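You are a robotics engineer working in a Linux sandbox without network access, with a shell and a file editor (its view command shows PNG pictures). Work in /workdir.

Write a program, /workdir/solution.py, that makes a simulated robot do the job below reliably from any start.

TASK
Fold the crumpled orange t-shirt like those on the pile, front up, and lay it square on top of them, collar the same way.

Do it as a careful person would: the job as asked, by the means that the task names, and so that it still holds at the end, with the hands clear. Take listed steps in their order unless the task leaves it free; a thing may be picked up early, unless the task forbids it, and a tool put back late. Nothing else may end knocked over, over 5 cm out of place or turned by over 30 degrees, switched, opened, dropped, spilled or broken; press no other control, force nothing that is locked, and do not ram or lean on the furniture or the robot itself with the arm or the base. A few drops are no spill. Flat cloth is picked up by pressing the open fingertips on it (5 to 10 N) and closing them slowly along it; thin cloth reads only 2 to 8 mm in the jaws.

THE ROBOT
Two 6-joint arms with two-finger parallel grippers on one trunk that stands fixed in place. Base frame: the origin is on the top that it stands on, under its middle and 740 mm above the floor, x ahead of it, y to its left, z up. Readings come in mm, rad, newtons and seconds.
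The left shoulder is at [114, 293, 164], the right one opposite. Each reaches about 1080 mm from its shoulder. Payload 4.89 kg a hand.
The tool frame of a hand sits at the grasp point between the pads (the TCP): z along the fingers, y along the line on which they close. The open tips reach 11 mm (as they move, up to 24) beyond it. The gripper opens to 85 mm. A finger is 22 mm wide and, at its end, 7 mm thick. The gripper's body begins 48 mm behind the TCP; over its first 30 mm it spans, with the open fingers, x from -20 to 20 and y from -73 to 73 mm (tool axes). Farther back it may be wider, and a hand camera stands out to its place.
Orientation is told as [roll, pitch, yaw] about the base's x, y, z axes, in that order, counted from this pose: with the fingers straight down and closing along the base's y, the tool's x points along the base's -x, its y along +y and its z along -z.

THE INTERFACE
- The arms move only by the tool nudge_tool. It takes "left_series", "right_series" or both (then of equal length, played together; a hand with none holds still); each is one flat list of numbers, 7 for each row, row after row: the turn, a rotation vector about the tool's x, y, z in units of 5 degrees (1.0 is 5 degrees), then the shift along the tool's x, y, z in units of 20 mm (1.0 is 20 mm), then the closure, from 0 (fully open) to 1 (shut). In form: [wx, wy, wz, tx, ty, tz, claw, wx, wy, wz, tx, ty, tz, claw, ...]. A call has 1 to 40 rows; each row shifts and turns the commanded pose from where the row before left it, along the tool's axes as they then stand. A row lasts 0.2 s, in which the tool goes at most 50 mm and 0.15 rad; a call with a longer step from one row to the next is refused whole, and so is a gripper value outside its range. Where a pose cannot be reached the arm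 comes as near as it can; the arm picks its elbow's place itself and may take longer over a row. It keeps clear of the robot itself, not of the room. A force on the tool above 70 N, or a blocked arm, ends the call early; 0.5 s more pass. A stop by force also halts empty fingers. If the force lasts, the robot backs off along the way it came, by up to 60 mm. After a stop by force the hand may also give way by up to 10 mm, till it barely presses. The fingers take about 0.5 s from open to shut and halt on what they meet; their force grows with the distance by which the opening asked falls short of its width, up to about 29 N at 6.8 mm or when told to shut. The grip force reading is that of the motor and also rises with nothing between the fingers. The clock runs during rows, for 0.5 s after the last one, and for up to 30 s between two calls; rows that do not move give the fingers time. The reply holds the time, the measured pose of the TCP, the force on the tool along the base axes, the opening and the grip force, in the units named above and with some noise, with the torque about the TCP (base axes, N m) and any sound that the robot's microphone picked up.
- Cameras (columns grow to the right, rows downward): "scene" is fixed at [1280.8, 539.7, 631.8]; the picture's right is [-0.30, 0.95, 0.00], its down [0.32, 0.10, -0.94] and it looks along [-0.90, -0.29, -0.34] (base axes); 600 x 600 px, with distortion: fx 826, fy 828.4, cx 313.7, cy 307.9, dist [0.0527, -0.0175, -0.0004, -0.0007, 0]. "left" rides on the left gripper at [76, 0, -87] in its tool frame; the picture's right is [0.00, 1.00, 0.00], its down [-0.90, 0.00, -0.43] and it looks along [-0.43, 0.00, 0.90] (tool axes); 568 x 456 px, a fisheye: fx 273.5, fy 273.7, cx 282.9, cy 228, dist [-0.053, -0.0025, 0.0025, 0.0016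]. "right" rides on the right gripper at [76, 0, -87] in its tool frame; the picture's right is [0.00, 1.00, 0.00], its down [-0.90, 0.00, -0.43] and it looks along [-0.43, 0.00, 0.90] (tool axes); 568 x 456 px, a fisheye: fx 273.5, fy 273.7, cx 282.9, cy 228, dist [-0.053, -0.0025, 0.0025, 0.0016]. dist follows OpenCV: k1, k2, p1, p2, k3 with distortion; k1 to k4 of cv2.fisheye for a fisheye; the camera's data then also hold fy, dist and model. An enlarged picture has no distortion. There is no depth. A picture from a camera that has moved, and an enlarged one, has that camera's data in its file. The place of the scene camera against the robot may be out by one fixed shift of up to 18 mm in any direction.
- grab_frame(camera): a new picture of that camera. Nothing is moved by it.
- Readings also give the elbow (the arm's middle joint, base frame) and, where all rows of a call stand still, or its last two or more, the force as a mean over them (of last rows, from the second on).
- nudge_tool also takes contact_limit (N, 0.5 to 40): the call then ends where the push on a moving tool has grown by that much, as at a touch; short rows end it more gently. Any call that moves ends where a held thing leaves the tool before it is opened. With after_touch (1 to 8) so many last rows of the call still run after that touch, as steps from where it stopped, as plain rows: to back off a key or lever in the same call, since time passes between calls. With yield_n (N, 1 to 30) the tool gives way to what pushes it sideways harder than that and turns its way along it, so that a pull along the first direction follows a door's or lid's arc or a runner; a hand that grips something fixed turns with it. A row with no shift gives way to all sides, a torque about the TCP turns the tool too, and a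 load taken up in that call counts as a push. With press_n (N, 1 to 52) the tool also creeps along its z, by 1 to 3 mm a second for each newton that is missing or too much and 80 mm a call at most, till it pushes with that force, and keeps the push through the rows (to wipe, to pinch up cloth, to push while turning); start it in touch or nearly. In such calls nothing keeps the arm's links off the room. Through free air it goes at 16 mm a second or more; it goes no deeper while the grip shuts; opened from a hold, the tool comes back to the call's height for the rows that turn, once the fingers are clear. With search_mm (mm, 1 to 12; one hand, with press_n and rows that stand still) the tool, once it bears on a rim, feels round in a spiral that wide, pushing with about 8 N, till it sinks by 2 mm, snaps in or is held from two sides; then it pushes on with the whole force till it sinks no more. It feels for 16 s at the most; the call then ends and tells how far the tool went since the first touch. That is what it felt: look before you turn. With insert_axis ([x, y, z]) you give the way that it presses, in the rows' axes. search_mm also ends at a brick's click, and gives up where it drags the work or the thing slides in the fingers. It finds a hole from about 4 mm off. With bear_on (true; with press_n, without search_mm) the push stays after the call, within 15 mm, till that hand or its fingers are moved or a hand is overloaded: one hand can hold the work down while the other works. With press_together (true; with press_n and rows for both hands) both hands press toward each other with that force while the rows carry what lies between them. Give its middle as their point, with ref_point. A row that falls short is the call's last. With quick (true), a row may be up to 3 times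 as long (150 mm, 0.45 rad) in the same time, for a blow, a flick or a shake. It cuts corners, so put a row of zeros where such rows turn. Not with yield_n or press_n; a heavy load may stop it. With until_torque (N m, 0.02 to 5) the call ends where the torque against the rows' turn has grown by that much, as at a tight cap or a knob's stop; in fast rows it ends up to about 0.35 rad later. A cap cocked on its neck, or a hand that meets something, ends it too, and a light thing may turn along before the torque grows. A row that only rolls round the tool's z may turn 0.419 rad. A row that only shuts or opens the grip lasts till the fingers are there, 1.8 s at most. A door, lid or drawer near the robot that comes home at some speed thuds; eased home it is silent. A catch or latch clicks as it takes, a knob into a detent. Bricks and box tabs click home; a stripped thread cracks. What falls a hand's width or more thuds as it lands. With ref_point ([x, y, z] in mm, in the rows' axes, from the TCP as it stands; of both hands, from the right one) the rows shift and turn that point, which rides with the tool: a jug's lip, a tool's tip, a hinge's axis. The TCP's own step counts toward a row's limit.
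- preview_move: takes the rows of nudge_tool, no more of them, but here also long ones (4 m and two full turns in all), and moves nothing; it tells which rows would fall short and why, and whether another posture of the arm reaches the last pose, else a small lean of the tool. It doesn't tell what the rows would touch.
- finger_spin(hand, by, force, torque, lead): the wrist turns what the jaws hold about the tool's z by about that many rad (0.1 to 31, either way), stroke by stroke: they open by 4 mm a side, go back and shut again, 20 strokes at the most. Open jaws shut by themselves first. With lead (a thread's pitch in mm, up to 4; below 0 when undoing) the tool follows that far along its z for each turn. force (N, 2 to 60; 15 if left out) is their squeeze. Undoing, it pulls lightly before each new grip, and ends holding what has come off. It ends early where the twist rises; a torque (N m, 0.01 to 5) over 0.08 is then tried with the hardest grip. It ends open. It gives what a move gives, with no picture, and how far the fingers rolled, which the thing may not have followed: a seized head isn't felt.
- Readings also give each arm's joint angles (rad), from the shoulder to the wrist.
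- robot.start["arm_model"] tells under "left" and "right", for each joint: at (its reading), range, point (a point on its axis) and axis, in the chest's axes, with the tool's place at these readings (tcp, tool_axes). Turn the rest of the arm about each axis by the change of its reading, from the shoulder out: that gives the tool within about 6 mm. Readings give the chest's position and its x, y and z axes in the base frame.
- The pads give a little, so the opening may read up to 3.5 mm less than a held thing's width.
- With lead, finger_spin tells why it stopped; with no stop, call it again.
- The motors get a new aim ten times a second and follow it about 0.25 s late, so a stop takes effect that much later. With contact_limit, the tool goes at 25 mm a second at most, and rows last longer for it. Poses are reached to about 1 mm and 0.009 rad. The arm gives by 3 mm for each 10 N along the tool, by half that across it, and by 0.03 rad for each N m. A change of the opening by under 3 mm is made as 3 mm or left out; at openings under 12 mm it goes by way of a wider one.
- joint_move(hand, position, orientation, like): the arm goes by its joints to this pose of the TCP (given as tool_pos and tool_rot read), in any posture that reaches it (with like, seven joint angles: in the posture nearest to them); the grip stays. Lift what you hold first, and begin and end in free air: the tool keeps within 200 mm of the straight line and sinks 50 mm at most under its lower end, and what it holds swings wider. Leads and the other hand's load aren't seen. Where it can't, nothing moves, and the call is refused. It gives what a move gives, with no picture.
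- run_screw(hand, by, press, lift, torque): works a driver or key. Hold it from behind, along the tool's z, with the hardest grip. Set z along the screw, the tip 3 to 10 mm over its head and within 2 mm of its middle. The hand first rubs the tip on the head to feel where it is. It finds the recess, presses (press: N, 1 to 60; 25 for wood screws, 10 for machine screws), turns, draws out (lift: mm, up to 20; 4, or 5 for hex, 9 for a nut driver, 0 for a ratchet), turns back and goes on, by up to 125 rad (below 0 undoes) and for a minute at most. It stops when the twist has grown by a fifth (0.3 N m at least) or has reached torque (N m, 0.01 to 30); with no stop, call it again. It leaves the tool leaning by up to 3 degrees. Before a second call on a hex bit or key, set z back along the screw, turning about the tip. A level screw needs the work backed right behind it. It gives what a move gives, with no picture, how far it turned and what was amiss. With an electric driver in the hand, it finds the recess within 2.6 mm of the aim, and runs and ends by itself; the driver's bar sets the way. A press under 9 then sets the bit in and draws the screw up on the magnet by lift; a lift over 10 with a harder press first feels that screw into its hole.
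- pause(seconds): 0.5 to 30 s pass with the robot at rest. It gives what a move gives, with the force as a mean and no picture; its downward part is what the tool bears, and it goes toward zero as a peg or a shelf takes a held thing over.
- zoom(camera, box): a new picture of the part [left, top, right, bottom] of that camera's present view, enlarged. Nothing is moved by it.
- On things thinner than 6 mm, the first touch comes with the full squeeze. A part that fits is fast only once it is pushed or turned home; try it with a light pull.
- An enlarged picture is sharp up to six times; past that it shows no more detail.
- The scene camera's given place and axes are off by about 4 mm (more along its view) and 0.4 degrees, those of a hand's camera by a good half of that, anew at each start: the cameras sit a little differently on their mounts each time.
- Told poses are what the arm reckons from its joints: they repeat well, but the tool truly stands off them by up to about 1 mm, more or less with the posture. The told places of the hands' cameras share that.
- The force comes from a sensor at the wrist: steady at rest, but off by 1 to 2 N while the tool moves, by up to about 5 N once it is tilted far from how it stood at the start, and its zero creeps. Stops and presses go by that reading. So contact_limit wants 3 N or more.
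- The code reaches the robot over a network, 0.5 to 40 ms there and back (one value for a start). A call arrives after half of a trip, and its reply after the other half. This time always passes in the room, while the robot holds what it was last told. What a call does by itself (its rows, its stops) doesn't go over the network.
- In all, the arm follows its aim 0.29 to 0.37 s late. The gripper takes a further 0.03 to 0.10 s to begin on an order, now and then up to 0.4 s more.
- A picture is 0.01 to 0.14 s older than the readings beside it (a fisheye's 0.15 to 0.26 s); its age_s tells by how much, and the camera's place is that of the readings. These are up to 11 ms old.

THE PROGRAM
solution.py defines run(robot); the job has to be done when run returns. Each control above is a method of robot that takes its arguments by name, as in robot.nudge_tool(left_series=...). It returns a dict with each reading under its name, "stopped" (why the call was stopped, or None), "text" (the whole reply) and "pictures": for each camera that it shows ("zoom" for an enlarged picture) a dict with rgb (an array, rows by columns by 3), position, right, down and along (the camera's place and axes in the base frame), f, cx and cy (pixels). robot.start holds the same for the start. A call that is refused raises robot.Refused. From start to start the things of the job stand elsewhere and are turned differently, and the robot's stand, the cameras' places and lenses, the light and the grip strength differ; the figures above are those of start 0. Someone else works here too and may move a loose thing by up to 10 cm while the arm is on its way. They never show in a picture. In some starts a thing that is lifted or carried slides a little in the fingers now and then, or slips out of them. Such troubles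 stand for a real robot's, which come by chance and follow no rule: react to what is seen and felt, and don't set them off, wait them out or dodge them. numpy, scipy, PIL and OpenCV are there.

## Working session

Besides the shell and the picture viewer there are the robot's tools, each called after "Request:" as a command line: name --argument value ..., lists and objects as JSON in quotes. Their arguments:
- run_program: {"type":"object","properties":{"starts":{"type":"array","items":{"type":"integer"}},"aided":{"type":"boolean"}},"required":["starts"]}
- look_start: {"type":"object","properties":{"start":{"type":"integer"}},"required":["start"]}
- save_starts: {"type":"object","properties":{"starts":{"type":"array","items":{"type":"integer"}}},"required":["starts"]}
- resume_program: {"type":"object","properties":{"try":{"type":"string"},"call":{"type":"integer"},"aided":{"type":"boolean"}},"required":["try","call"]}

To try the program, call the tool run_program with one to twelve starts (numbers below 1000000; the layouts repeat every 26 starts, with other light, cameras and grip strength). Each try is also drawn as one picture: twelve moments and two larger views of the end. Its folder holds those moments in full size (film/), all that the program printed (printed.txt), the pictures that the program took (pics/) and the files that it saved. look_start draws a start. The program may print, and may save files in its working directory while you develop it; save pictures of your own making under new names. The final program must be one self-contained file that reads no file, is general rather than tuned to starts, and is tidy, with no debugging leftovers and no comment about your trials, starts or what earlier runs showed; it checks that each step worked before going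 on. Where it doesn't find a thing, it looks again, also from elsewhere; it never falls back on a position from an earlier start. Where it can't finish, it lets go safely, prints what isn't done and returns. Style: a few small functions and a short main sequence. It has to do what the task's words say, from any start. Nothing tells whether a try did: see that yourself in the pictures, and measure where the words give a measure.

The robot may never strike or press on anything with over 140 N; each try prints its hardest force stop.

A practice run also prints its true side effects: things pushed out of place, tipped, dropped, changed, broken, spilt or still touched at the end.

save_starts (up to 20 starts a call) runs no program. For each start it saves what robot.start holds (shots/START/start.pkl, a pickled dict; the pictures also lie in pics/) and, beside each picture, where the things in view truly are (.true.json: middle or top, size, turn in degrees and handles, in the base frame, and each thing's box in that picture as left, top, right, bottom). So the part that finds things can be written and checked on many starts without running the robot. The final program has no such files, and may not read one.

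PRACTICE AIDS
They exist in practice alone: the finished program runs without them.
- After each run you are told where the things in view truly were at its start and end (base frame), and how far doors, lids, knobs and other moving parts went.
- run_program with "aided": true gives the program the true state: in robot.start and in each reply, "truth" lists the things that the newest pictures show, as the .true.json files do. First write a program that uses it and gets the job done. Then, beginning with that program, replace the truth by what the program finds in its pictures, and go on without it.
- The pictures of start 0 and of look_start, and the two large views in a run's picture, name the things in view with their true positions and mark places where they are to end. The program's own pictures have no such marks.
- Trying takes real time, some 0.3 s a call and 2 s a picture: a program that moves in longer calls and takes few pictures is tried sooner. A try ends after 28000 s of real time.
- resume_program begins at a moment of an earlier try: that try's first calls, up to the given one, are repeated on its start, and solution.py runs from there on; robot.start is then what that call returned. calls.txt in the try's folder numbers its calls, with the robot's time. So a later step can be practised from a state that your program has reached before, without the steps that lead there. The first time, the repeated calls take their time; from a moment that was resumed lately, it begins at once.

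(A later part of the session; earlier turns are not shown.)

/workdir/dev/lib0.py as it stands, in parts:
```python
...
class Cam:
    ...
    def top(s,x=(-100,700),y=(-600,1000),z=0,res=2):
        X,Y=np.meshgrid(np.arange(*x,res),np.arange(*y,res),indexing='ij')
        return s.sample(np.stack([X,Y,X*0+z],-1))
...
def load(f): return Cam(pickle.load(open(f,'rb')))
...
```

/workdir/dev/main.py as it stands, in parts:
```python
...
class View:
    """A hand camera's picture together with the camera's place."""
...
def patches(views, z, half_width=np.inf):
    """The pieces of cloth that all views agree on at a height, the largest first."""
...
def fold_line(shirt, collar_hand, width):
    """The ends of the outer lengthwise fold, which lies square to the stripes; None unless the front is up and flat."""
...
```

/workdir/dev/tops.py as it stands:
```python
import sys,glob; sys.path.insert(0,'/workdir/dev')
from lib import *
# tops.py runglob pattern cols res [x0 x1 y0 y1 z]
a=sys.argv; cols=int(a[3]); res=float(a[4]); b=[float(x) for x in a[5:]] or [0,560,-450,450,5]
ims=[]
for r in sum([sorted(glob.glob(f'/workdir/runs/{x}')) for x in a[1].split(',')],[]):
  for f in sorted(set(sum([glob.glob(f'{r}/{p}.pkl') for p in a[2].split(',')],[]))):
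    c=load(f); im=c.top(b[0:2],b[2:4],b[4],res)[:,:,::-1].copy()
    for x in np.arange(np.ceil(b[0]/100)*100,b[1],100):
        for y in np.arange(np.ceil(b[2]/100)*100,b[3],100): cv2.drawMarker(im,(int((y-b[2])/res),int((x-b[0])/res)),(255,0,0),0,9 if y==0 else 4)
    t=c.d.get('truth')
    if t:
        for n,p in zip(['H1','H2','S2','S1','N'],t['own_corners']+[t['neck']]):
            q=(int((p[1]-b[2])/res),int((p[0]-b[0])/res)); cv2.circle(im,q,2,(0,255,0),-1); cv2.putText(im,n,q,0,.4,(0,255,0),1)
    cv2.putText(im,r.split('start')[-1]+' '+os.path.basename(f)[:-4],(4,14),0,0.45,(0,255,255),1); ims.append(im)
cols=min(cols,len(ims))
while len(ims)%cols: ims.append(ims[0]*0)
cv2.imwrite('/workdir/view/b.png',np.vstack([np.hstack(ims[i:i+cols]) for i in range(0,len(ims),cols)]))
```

View /workdir/view/a.png

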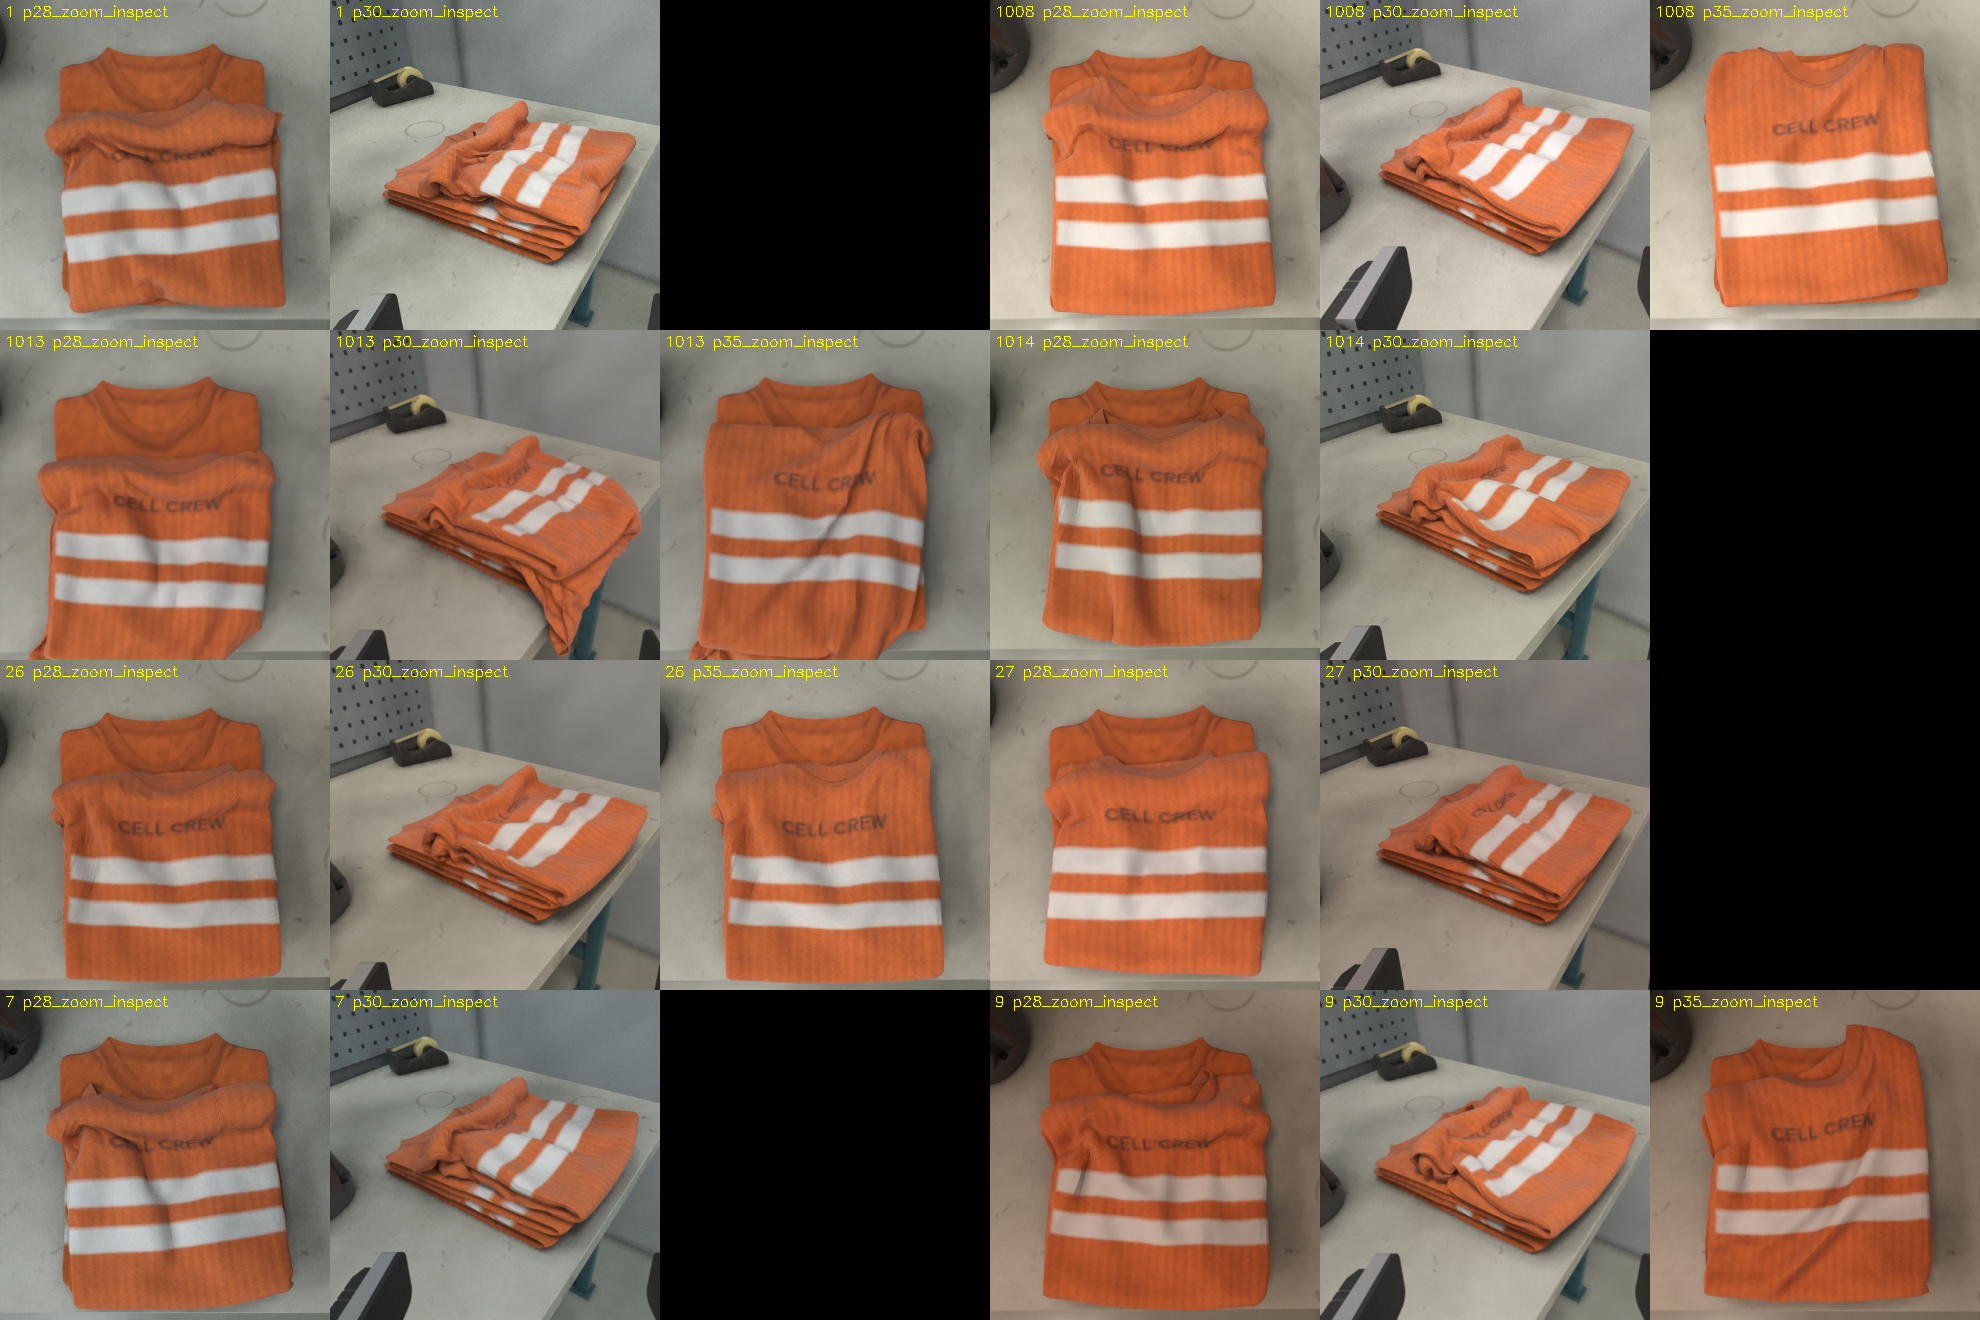

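View /workdir/view/b.png

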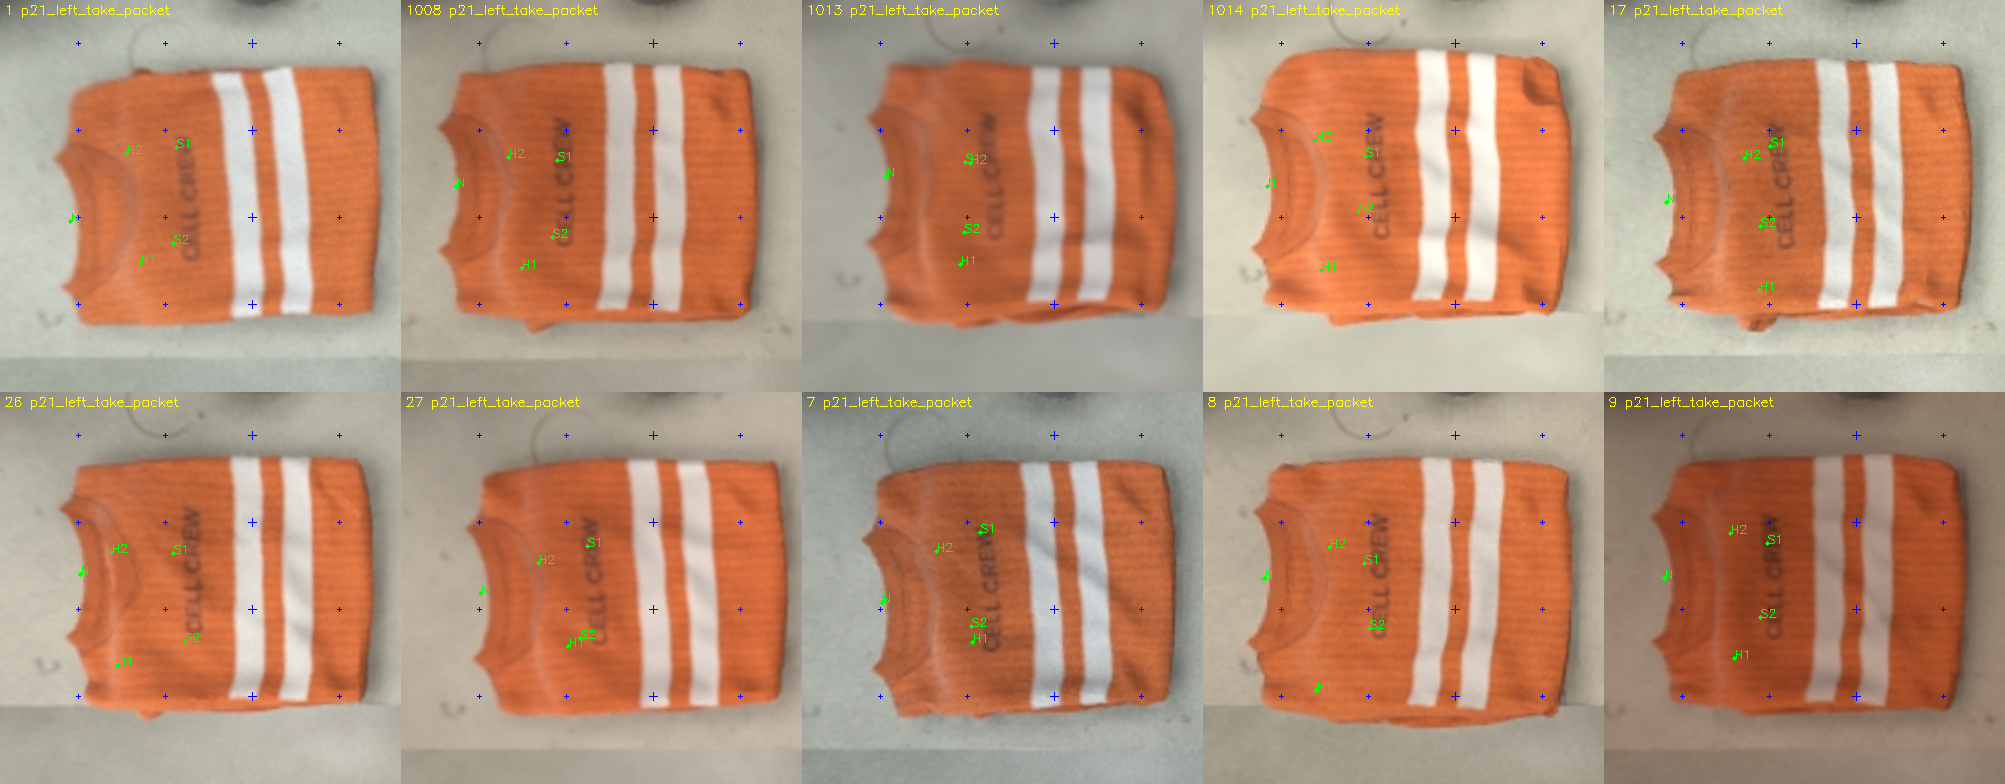

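```bash
cd /workdir && for k in 17 27 8 1 1008 7 9 1013 1014 26; do echo "--- $k $(grep variant runs/022_start$k/log.txt | cut -c9-45)"; sed -n '/== take_packet/,/== inspect/p' runs/022_start$k/log.txt | grep -E "mv|p26" | sed -E 's/t=[0-9.]+ r=[0-9]+//' | awk 'NR<=4 || /p26/' | cut -c1-150; grep -E "p27|lay_on_pile ->" runs/022_start$k/log.txt | cut -c1-150; done
```

```text
--- 17 {'rear': 130, 'w': 75, 'tilt': 0, 'un
  #64 mv9  L[378 190 429] F[-0.2  0.3  0.1] w85.3 R[ 380 -190  430] F[0.8 0.4 0.2] w85.3 
  #67 mv11  L[ 156 -133   24] F[0.3 0.4 4.5] w75.5 R[ 388 -132   25] F[0.6 1.3 5.9] w75.1 
  #68 mv6  L[ 157 -133   34] F[-0.4  2.6 12.9] w13.9 R[ 388 -132   36] F[-0.9  1.7 17.5] w15.3 
  #69 mv1  L[ 157 -134   33] F[ 0.1  3.4 18. ] w12.2 R[ 387 -133   36] F[ 1.6  4.2 26.2] w13.3 
  #77 p26 zoom [[199, 567, 64], [198, 717, 63], [228, 629, 61], [254, 703, 49], [165, 651, 53]] 111.0
  lay_on_pile -> [222.2 672.5]
  #81 p27 left [[193, 564, 48], [191, 719, 45], [227, 630, 50], [255, 705, 49], [162, 657, 41]] 109.0
--- 27 {'rear': 130, 'w': 60, 'tilt': 0, 'un
  #64 mv9  L[378 190 431] F[-0.2  0.4  0.4] w84.7 R[ 380 -190  430] F[-0.4  0.9  0.8] w84.7 
  #67 mv11  L[ 170 -108   28] F[-0.4 -0.5  2.9] w59.8 R[386 -98  29] F[-0.8  0.6  4.9] w60.9 
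  #68 mv6  L[ 171 -108   33] F[1.8 1.7 9.8] w10.5 R[390 -96  35] F[-4.7  3.5 16.5] w12.9 
  #69 mv1  L[ 171 -108   33] F[ 3.8  3.1 16.4] w10.5 R[389 -96  34] F[-3.7  4.3 22.5] w12.9 
  #77 p26 zoom [[208, 664, 75], [209, 758, 67], [247, 681, 70], [262, 761, 55], [219, 730, 41]] 106.0
  lay_on_pile -> [231.5 727.5]
  #81 p27 left [[198, 667, 57], [193, 756, 53], [247, 685, 67], [265, 762, 57], [209, 730, 41]] 99.0
--- 8 {'rear': 135, 'w': 85, 'tilt': 45, 'u
  #64 mv9  L[382 190 431] F[-0.1  0.4 -0.1] w85.3 R[ 380 -190  431] F[ 1.  -0.2 -0.1] w84.8 
  #67 mv11  L[ 166 -132   20] F[-0.5  0.1  4.1] w85.7 R[ 400 -141   24] F[ 2.6 -0.6  0.8] w85.3 
  #68 mv6  L[ 167 -133   33] F[-0.1  1.2 10. ] w14.1 R[ 412 -140   32] F[ 1.7  0.4 10.3] w16.0 
  #69 mv1  L[ 167 -133   33] F[ 2.   0.3 14.4] w10.5 R[ 412 -140   32] F[ 2.8 -1.2 14.9] w11.5 
  #77 p26 zoom [[173, 611, 70], [147, 772, 68], [214, 686, 50], [212, 743, 49], [159, 738, 41]] 105.0
  lay_on_pile -> [176.2 721.1]
  #81 p27 left [[159, 607, 66], [128, 772, 52], [215, 686, 49], [212, 744, 49], [148, 737, 41]] 97.0
--- 1 {'rear': 130, 'w': 75, 'tilt': 45, 'u
  #64 mv9  L[381 190 430] F[-0.2  1.2 -0.1] w85.0 R[ 380 -190  430] F[ 0.7 -0.4  0.1] w85.0 
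  #67 mv11  L[ 170 -128   24] F[-0.3  0.1  2.4] w75.6 R[ 398 -119   28] F[ 1.  -0.1  3.9] w75.2 
  #68 mv6  L[ 172 -127   32] F[1.6 1.7 7.5] w12.9 R[ 407 -120   34] F[-0.5  1.6 13.8] w12.9 
  #69 mv1  L[ 171 -128   32] F[ 3.8  3.  12.6] w12.9 R[ 406 -120   33] F[ 2.8  2.  19.7] w12.9 
  #77 p26 zoom [[210, 655, 69], [215, 778, 75], [254, 675, 54], [287, 759, 52], [204, 703, 41]] 104.0
  lay_on_pile -> [229. 723.8]
  #81 p27 left [[208, 656, 65], [206, 775, 71], [256, 675, 51], [288, 760, 51], [201, 702, 41]] 104.0
--- 1008 {'rear': 130, 'w': 60, 'tilt': 0, 'un
  #64 mv8  L[378 190 430] F[-0.9  0.3  0.3] w85.2 R[ 380 -190  430] F[-0.5 -0.4 -0.7] w85.2 
  #67 mv11  L[ 163 -143   29] F[0.1 0.1 4.4] w60.4 R[ 393 -136   29] F[0.3 0.4 4.1] w60.8 
  #68 mv6  L[ 163 -144   34] F[-0.1  2.5 12.4] w14.8 R[ 393 -136   34] F[-0.4  1.8 10.9] w14.8 
  #69 mv1  L[ 163 -144   34] F[ 0.6  1.8 17.5] w14.8 R[ 393 -136   34] F[-0.1  1.8 17.2] w14.8 
  #77 p26 zoom [[191, 582, 68], [193, 713, 68], [261, 637, 46], [279, 687, 52], [202, 680, 43]] 104.0
  lay_on_pile -> [221.7 668.4]
  #81 p27 left [[182, 592, 56], [183, 712, 59], [261, 637, 45], [280, 687, 53], [197, 683, 41]] 100.0
--- 7 {'rear': 135, 'w': 85, 'tilt': 0, 'un
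  #64 mv8  L[378 190 428] F[-0.5  0.2  0.4] w85.3 R[ 380 -190  430] F[-0.5 -0.7 -0.5] w85.3 
  #67 mv11  L[ 167 -123   21] F[-0.5 -0.2  2.4] w85.3 R[ 387 -120   22] F[0.  0.9 7.3] w86.0 
  #68 mv6  L[ 168 -121   32] F[0.4 2.3 9.8] w20.5 R[ 387 -120   36] F[-2.1  1.8 16. ] w25.6 
  #69 mv1  L[ 167 -122   32] F[ 4.3  1.2 14.2] w13.0 R[ 388 -123   35] F[ 0.6 -0.7 23.9] w9.4 
  #77 p26 zoom [[205, 602, 88], [219, 713, 81], [250, 632, 50], [276, 675, 48], [187, 646, 53]] 111.0
  lay_on_pile -> [231.3 668.7]
  #81 p27 left [[201, 606, 53], [203, 710, 65], [250, 632, 49], [276, 675, 48], [181, 653, 41]] 108.0
--- 9 {'rear': 130, 'w': 75, 'tilt': 45, 'u
  #64 mv9  L[382 190 429] F[0.5 0.2 0. ] w85.1 R[ 380 -190  430] F[-0.2 -0.1 -1.3] w85.1 
  #67 mv11  L[ 164 -138   25] F[0.4 0.2 5. ] w75.6 R[ 396 -133   27] F[-1.1  0.1 -0.6] w76.7 
  #68 mv6  L[ 166 -136   34] F[ 0.5  2.8 13.5] w16.5 R[ 405 -132   33] F[-1.5  1.6 10.4] w14.8 
  #69 mv1  L[ 165 -138   34] F[ 3.9  1.2 18.9] w8.7 R[ 404 -132   32] F[ 0.5  4.4 19.9] w13.2 
  #77 p26 zoom [[203, 589, 65], [206, 735, 60], [273, 646, 57], [246, 716, 61], [186, 690, 44]] 109.0
  lay_on_pile -> [231.2 672.3]
  #81 p27 left [[200, 589, 56], [195, 736, 51], [273, 648, 55], [246, 718, 59], [186, 688, 41]] 105.0
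--- 1013 {'rear': 130, 'w': 60, 'tilt': 45, 'u
  #64 mv9  L[380 190 431] F[ 1.3 -0.6  0. ] w85.1 R[ 380 -190  429] F[-0.2 -0.1  0. ] w85.1 
  #67 mv10  L[ 154 -111   31] F[ 1.  -1.   4.5] w60.2 R[ 400 -105   30] F[-1.9 -0.4  4.8] w60.2 
  #68 mv6  L[ 156 -111   35] F[ 2.1 -3.4 14.4] w6.7 R[ 406 -104   36] F[-2.   1.3 14.1] w12.2 
  #69 mv1  L[ 155 -110   34] F[ 3.3 -6.  20.9] w6.7 R[ 406 -105   34] F[-0.9  4.1 22.9] w12.2 
  #77 p26 zoom [[182, 627, 44], [444, 526, -20], [303, 729, 40], [253, 724, 40], [204, 741, 42]] 99.0
  lay_on_pile -> [197.1 721.3]
  #81 p27 left [[181, 626, 44], [444, 526, -20], [304, 729, 40], [253, 724, 40], [203, 741, 41]] 98.0
--- 1014 {'rear': 130, 'w': 75, 'tilt': 0, 'un
  #64 mv9  L[378 190 430] F[-0.2 -0.3  0.3] w85.2 R[ 381 -190  430] F[0.2 0.  0.6] w85.2 
  #67 mv12  L[ 142 -139   26] F[ 0.4 -0.2  4.5] w74.8 R[ 389 -131   24] F[-0.1  1.   3.2] w74.0 
  #68 mv6  L[ 144 -136   34] F[-1.3  1.  16.5] w10.0 R[ 390 -133   34] F[-1.8  0.9 10.4] w12.4 
  #69 mv1  L[ 143 -136   34] F[ 2.6  1.6 19.7] w10.4 R[ 390 -133   33] F[ 1.7  0.8 17.1] w12.8 
  #77 p26 zoom [[152, 617, 86], [145, 772, 74], [178, 690, 56], [199, 727, 48], [109, 724, 59]] 113.0
  lay_on_pile -> [167.2 724.1]
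  #81 p27 left [[143, 626, 66], [129, 770, 49], [176, 690, 46], [199, 728, 48], [107, 731, 41]] 107.0
--- 26 {'rear': 130, 'w': 60, 'tilt': 45, 'u
  #64 mv9  L[379 190 428] F[ 0.1  0.1 -0.5] w84.9 R[ 381 -189  430] F[-0.1  1.1 -0.6] w85.2 
  #67 mv10  L[ 163 -113   29] F[ 0.4 -0.7  2.5] w60.5 R[ 401 -103   31] F[-0.9  0.6  5.4] w60.8 
  #68 mv6  L[ 166 -114   34] F[ 0.  -2.9 11.4] w8.7 R[ 406 -104   35] F[-1.3 -0.5 14.8] w12.1 
  #69 mv1  L[ 165 -114   33] F[ 3.3 -1.1 17.9] w8.7 R[ 406 -104   34] F[-0.3 -3.2 22.6] w12.1 
  #77 p26 zoom [[160, 646, 44], [166, 770, 43], [248, 671, 45], [233, 751, 53], [174, 749, 41]] 96.0
  lay_on_pile -> [180.6 723.5]
  #81 p27 left [[160, 647, 45], [166, 770, 43], [249, 672, 44], [234, 751, 53], [174, 749, 41]] 98.0
```

```bash
cd /workdir && for k in 12 1006; do sed -n '/== pick_up/,$p' runs/022_start$k/log.txt | sed -E 's/ r=[0-9]+//' | cut -c1-170 | head -42; done; python dev/tops.py '022_start12,022_start1006,022_start17' 'p*take_shoulder' 3 1.6 50 620 -450 450 5
```

```text
== pick_up
  #11 mv9 t=9.9 L[380 190 429] F[0.3 0.1 0.5] w85.2 R[ 378 -191  430] F[-0.2  0.4  0.2] w85.2 
  #12 p06 left [[243, 122, 2], [318, 180, 2], [192, 190, 1], [298, 13, 1], [199, 138, 3]] 126.0
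  #13 p07 right
  #14 mv4 t=11.9 L[449 500 420] F[ 0.  -0.2  0.1] w85.2 
  #15 mv12 t=15.0 R[284   4  23] F[ 0.  -0.4  1.3] w60.0 
  #16 mv6 t=17.6 R[283   6  25] F[-0.6 -0.3  0.4] w4.8 
  pick_up -> right
== spread_diagonal
  #17 mv4 t=19.1 R[282   6 180] F[-0.5 -0.2 -0.2] w4.8 
  #18 mv30 t=25.8 L[460  29 334] F[ 0.1  0.5 -1. ] w85.2 R[ 318 -166 1020] F[-4.  -0.1 -1.8] w4.8 
  #19 mv2 t=26.9 L[459  28 334] F[-0.1  0.5 -0.8] w85.2 
  #20 p08 left [[327, -138, 505], [237, -123, 278], [355, -163, 341], [341, -169, 1032], [371, -134, 655]] 1049.0
  #21 mv3 t=28.3 L[351  71 333] F[ 0.1  0.3 -1.6] w85.2 
  #22 p09 left [[330, -134, 505], [251, -124, 276], [364, -160, 340], [341, -169, 1031], [373, -131, 655]] 1049.0
  lowest_corner -> [ 252.2 -120. 299.9]
  #23 mv10 t=31.1 L[193 -28 265] F[-0.3  0.7 -3.2] w85.2 
  #24 p10 left [[333, -134, 506], [254, -120, 277], [367, -159, 341], [341, -170, 1032], [375, -131, 656]] 1050.0
  lowest_corner -> [ 256.9 -114.7 299.9]
  #25 mv4 t=32.7 L[ 257 -115  300] F[-0.4  1.  -3.2] w85.2 
  #26 mv3 t=34.7 L[ 257 -114  309] F[-0.3  0.8 -3.4] w2.9 
  #27 mv14 t=38.4 L[298 362 621] F[ 0.  -1.7 -0.9] w2.9 R[ 300 -362  620] F[-0.4  1.8 -0.4] w4.3 
  #28 mv14 t=41.5 L[298 403 620] F[ 0.2 -4.  -1. ] w2.9 R[ 300 -403  620] F[-0.4  4.3 -0.9] w4.8 stopped in row 13 (right hand): the force on the tool changed by as much 
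  stretch -> 805.9
  spread_diagonal -> right
== lay_yoke
  #29 mv20 t=46.3 L[374 309 410] F[ 0.1 -3.3 -2.7] w2.9 R[ 373 -408   50] F[-0.5  2.8  2.1] w4.3 
  #30 mv7 t=48.4 R[ 374 -425  148] F[-0.3 -0.5 -0.1] w40.8 
== take_shoulder
  #31 mv8 t=50.7 R[ 340 -130  400] F[0.  0.4 0.6] w85.2 
  #32 p11 right
  find_neck -> (([252., -50.]), np.int64(-140), (2.7))
  #33 mv10 t=53.7 R[176 162  30] F[-1.1  1.6  1. ] w44.9 
  #34 mv6 t=56.2 R[179 163  28] F[-2.  -0.2  4.1] w0.0 
  #35 mv7 t=58.4 R[214 180 113] F[-1.7  1.3  0.1] w40.0 
  #36 mv8 t=60.7 R[ 340 -130  400] F[0.  0.3 0.3] w85.2 
  #37 p12 right
  find_neck -> (([340., 72.]), np.int64(-146), (5.6))
  !! the shoulders do not lie open
  #38 mv7 t=63.1 R[ 356 -130  498] F[-0.3 -0.1  0.3] w40.4 
  #39 mv5 t=64.8 R[ 451 -500  420] F[-0.7  0.2  0.1] w85.2 
== spread_diagonal
== pick_up
  #11 mv9 t=11.4 L[380 190 431] F[ 1.8 -0.1 -0.3] w85.1 R[ 379 -190  429] F[0.  0.5 0.2] w85.1 
  #12 p06 left [[241, 114, 2], [330, 145, 2], [214, 194, 1], [258, -7, 1], [204, 143, 3]] 125.0
  #13 p07 right
  #14 mv4 t=13.2 L[449 501 419] F[ 0.3 -0.9 -0.8] w85.1 
  #15 mv11 t=16.1 R[240 -14  23] F[-0.1  0.3  0.4] w59.9 
  #16 mv6 t=18.6 R[239 -13  25] F[-0.5  0.   0.1] w4.8 
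  pick_up -> right
== spread_diagonal
  #17 mv4 t=20.1 R[239 -13 180] F[-0.1  0.1 -0.5] w4.8 
  #18 mv30 t=26.8 L[459  29 332] F[ 1.4 -2.5 -3.1] w85.1 R[ 318 -168 1020] F[ 1.3 -6.7 -0.3] w4.5 
  #19 mv2 t=27.9 L[458  26 333] F[ 2.2 -3.2 -2.7] w85.1 
  #20 p08 left [[331, -135, 508], [257, -112, 280], [365, -180, 339], [342, -171, 1029], [377, -134, 653]] 1048.0
  #21 mv3 t=29.2 L[351  70 334] F[ 1.4 -4.3 -3.5] w85.1 
  #22 p09 left [[332, -130, 508], [265, -116, 279], [374, -170, 340], [341, -171, 1029], [376, -128, 653]] 1047.0
  lowest_corner -> [ 260.6 -116.5 299.7]
  #23 mv10 t=32.0 L[200 -26 264] F[ 0.1 -4.6 -5.2] w85.1 
  #24 p10 left [[336, -129, 509], [272, -110, 279], [378, -170, 340], [341, -171, 1029], [380, -128, 653]] 1047.0
  lowest_corner -> [ 267.3 -108.1 299.7]
  #25 mv4 t=33.6 L[ 267 -109  300] F[-1.  -4.1 -5.7] w85.1 
  #26 mv3 t=35.5 L[ 267 -108  309] F[ 0.4 -4.6 -5.5] w2.8 
  #27 mv14 t=39.0 L[301 363 620] F[ 1.1 -2.3 -0.9] w2.8 R[ 302 -362  620] F[ 1.3  0.6 -0.6] w4.5 
  #28 mv14 t=42.3 L[301 406 619] F[ 0.8 -5.1 -0.7] w2.8 R[ 302 -407  620] F[ 0.5  2.5 -1.2] w4.5 stopped in row 13 (left hand): the force on the tool changed by as much a
  stretch -> 812.6
  spread_diagonal -> right
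== lay_yoke
  #29 mv20 t=47.0 L[374 310 414] F[ 0.5 -4.3 -2.1] w2.8 R[ 374 -412   51] F[0.4 2.  1. ] w4.5 
  #30 mv7 t=49.1 R[ 374 -428  149] F[ 0.  -0.5 -1. ] w40.3 
== take_shoulder
  #31 mv8 t=51.3 R[ 341 -130  399] F[ 0.3  0.4 -0.6] w85.1 
  #32 p11 right
  find_neck -> (([294., 50.]), np.int64(-162), (7.9))
  !! the shoulders do not lie open
  #33 mv7 t=53.7 R[ 356 -130  497] F[-0.4  0.4 -0.2] w40.0 
  #34 mv5 t=55.4 R[ 450 -500  420] F[ 0.   0.1 -0.3] w85.1 
== spread_diagonal
  #35 mv29 t=61.9 L[ 318  165 1020] F[-0.1 -0.8 -6.8] w2.8 R[462 -30 330] F[ 2.9 -2.2 -2. ] w85.1 
  #36 mv2 t=62.9 R[459 -28 333] F[ 2.3 -1.7 -2. ] w85.1 
  #37 p12 right
  #38 mv3 t=64.5 R[351 -73 334] F[ 2.3 -3.3 -1.7] w85.1 
  #39 p13 right
  lowest_corner -> [286.3 125.5 227.5]
```

View /workdir/view/b.png

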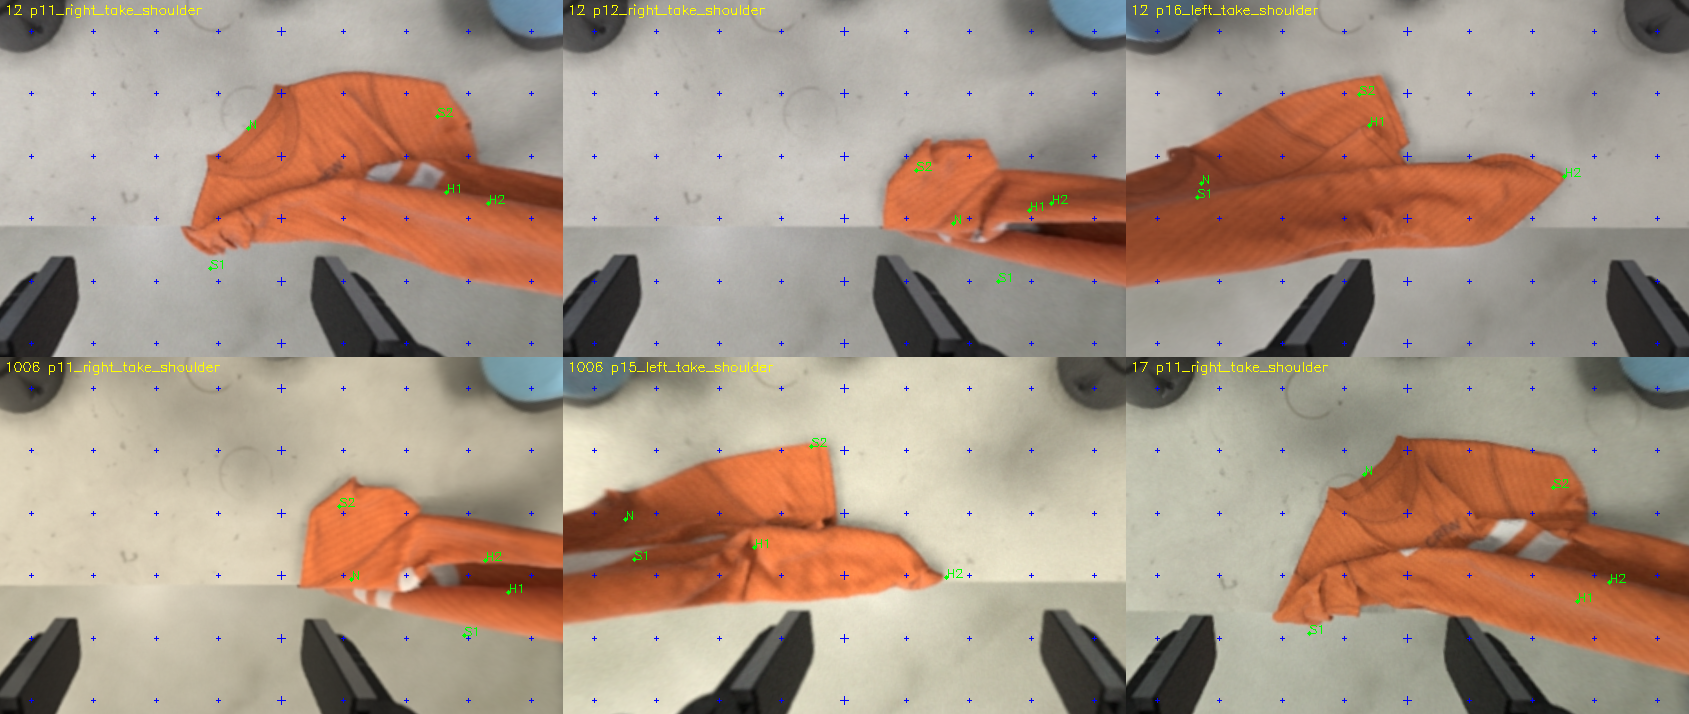

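```bash
cd /workdir && python dev/tops.py '022_start8,022_start26,022_start101*,019_start19,018_start19,019_start11,022_start9' 'p1[01]*take_shoulder' 4 1.9 50 560 -400 450 5; grep -h -A4 "== lay_yoke" runs/019_start19/log.txt runs/018_start19/log.txt | cut -c1-150; grep find_neck runs/01[89]_start19/log.txt
```

```text
== lay_yoke
  #33 mv19 t=43.6 r=1363 L[327 290 393] F[-0.5 -3.  -3.8] w2.8 R[ 322 -390   50] F[0.1 3.2 2. ] w5.3 
  #34 mv7 t=45.7 r=1425 R[ 323 -406  147] F[ 0.3 -0.8 -0.2] w40.0 
== take_shoulder
  #35 mv8 t=47.9 r=1471 R[ 340 -132  402] F[ 0.2 -0.1  0.1] w85.1 
--
== lay_yoke
  #44 mv19 t=64.7 r=2233 L[327 392  50] F[-1.1 -2.2  0.2] w3.9 R[ 326 -292  393] F[ 0.3  1.8 -1.2] w4.5 
  #45 mv7 t=66.9 r=2284 L[326 408 148] F[-0.4  0.4 -0.9] w40.3 
== take_shoulder
  #46 mv8 t=69.1 r=2337 L[342 130 400] F[-0.5 -0.8  0.1] w85.1 
--
== lay_yoke
  #63 mv19 t=99.7 r=3006 L[326 405  51] F[-0.5 -1.2 -0.7] w3.9 R[ 326 -304  408] F[ 0.7  1.4 -1.1] w3.9 
  #64 mv7 t=102.6 r=3034 L[326 420 148] F[-0.4  0.5 -1.7] w40.3 
== take_shoulder
  #65 mv8 t=104.8 r=3053 L[340 131 400] F[-0.2 -1.6  0.5] w85.1 
runs/018_start19/log.txt:  find_neck -> (([324., 288.]), 164, (3.7))
runs/018_start19/log.txt:  find_neck -> (([304., 264.]), 172, (6.7))
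runs/019_start19/log.txt:  find_neck -> (([232., -44.]), np.int64(-148), (4.0))
```

View /workdir/view/b.png

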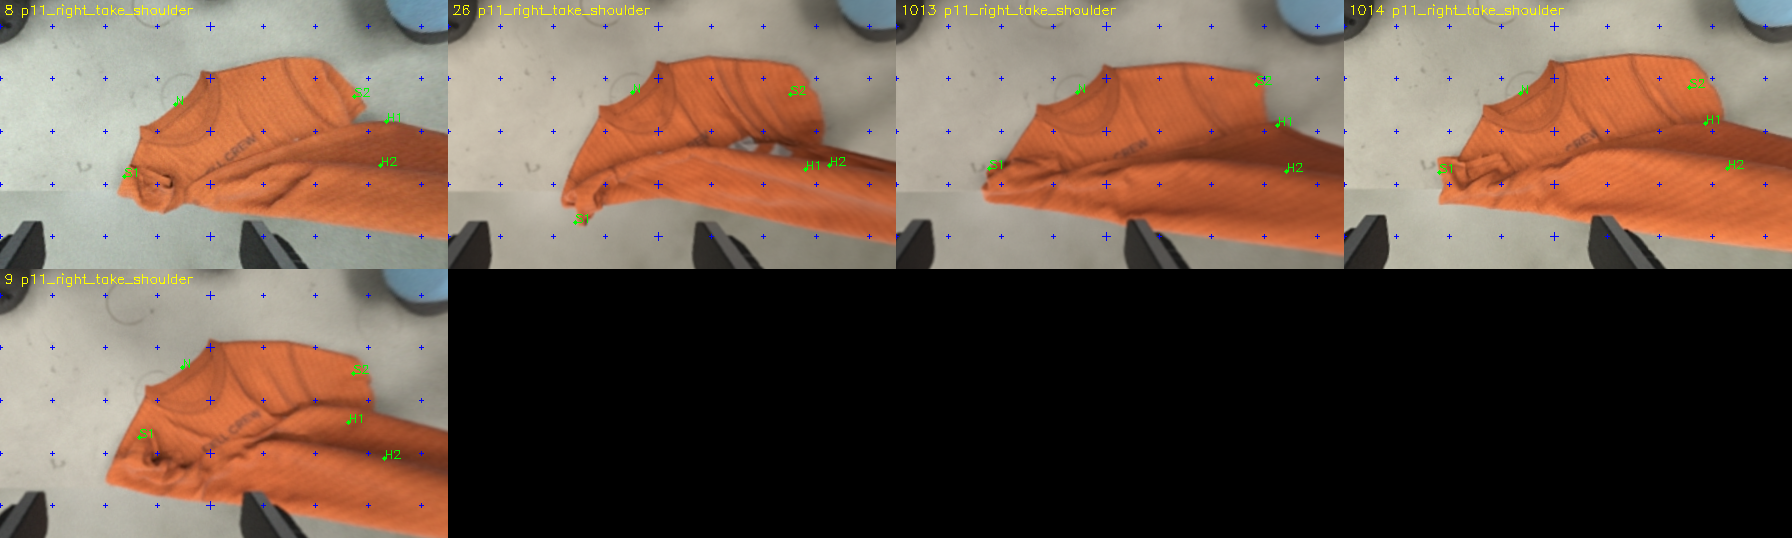

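```bash
cd /workdir && python dev/tops.py '022_*' 'p*left_take_cross_fold' 3 1.25 80 470 -400 400 12
```

```text
(no output)
```

View /workdir/view/b.png

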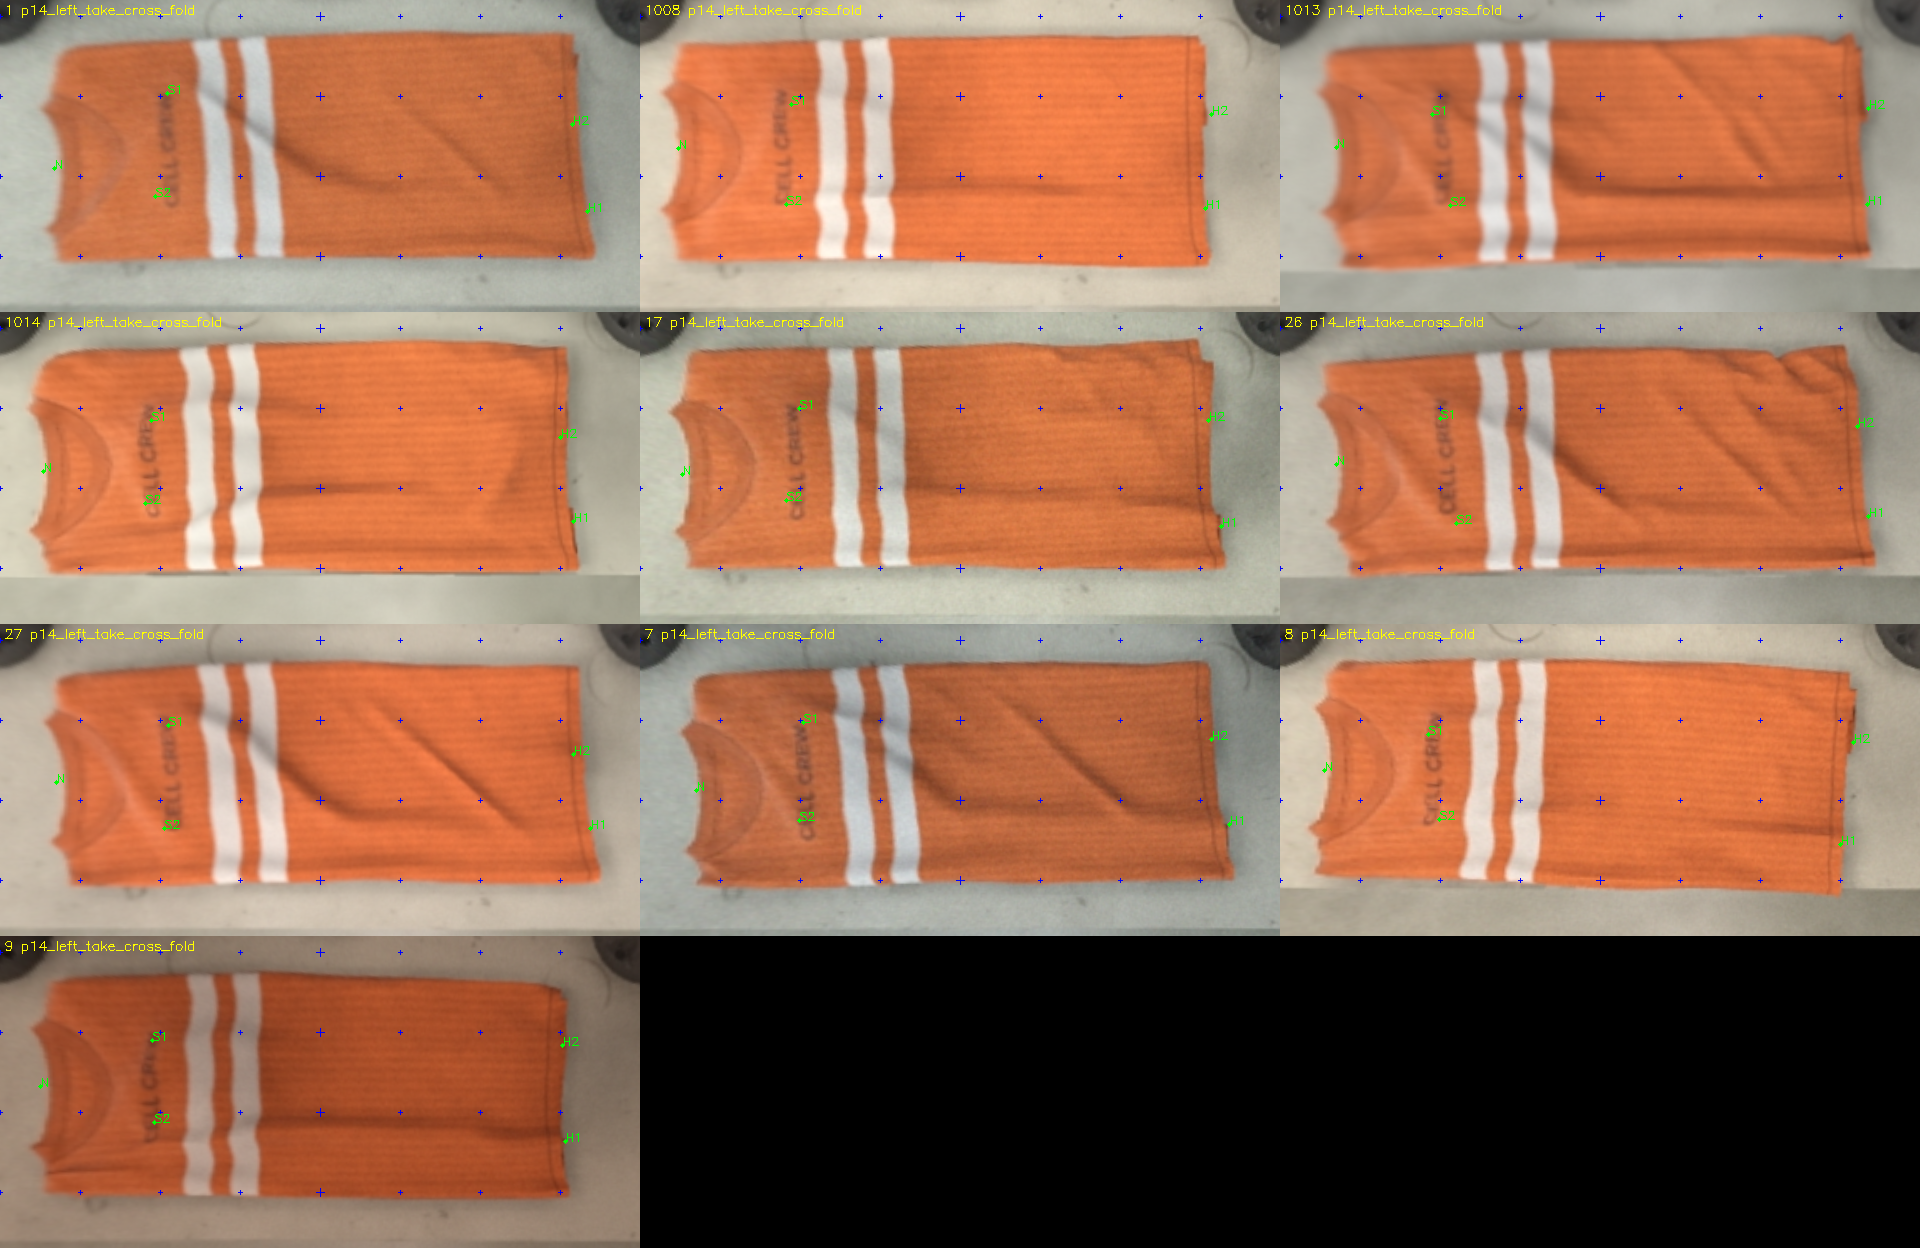

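```bash
cd /workdir && cat > dev/fl.py <<'E'
import sys,glob,pickle,re; sys.path.insert(0,'/workdir/dev')
import main as M, numpy as np, cv2, os
from lib import load
ims=[]; res=1.25; b=[120,500,-400,400]
for r in sum([sorted(glob.glob(f'/workdir/runs/{x}')) for x in sys.argv[1].split(',')],[]):
  fs=sorted(glob.glob(r+'/p*left_take_side.pkl')+glob.glob(r+'/p*right_take_side.pkl'))
  for a,c in zip(fs[::2],fs[1::2]):
    V=[M.View(pickle.load(open(f,'rb'))) for f in (a,c)]
    sh=M.patches(V,5,560)[0]
    T=[load(f).top(b[0:2],b[2:4],5,res)[:,:,::-1].copy() for f in (a,c)]; im=T[0]; im[:,:320]=T[1][:,:320]
    px=lambda p:(int((p[1]-b[2])/res),int((p[0]-b[0])/res))
    try: e=M.fold_line(sh,'right',282)
    except M.Setback as t: e=None; print(t)
    if e: cv2.line(im,px(e['left']),px(e['right']),(255,0,0),1)
    t=pickle.load(open(a,'rb'))['truth']
    if t:
      for p in t['own_corners']+[t['neck']]: cv2.circle(im,px(p),2,(0,255,0),-1)
      if e: print(r[-12:],'neck->pinch',np.round(e['right']-t['neck'][:2]),'hem corner->pinch',np.round(min((e['left']-p[:2] for p in t['own_corners'][:2]),key=M.norm)))
    cv2.putText(im,r.split('start')[-1],(4,14),0,0.45,(0,255,255),1); ims.append(im)
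while len(ims)%3: ims.append(ims[0]*0)
cv2.imwrite('/workdir/view/b.png',np.vstack([np.hstack(ims[i:i+3]) for i in range(0,len(ims),3)]))
E
python dev/fl.py '022_*'
```

```text
s/022_start1 neck->pinch [125.  44.] hem corner->pinch [-74. -21.]
22_start1008 neck->pinch [134.  55.] hem corner->pinch [-78. -22.]
22_start1013 neck->pinch [151.  36.] hem corner->pinch [-70. -34.]
22_start1014 neck->pinch [133.  41.] hem corner->pinch [-79. -28.]
/022_start17 neck->pinch [128.  42.] hem corner->pinch [-64. -16.]
/022_start26 neck->pinch [147.  49.] hem corner->pinch [-82. -26.]
/022_start27 neck->pinch [134.  48.] hem corner->pinch [-82. -20.]
s/022_start7 neck->pinch [130.  43.] hem corner->pinch [-80. -17.]
s/022_start8 neck->pinch [139.  45.] hem corner->pinch [-13.  19.]
s/022_start9 neck->pinch [140.  42.] hem corner->pinch [-78. -26.]
```

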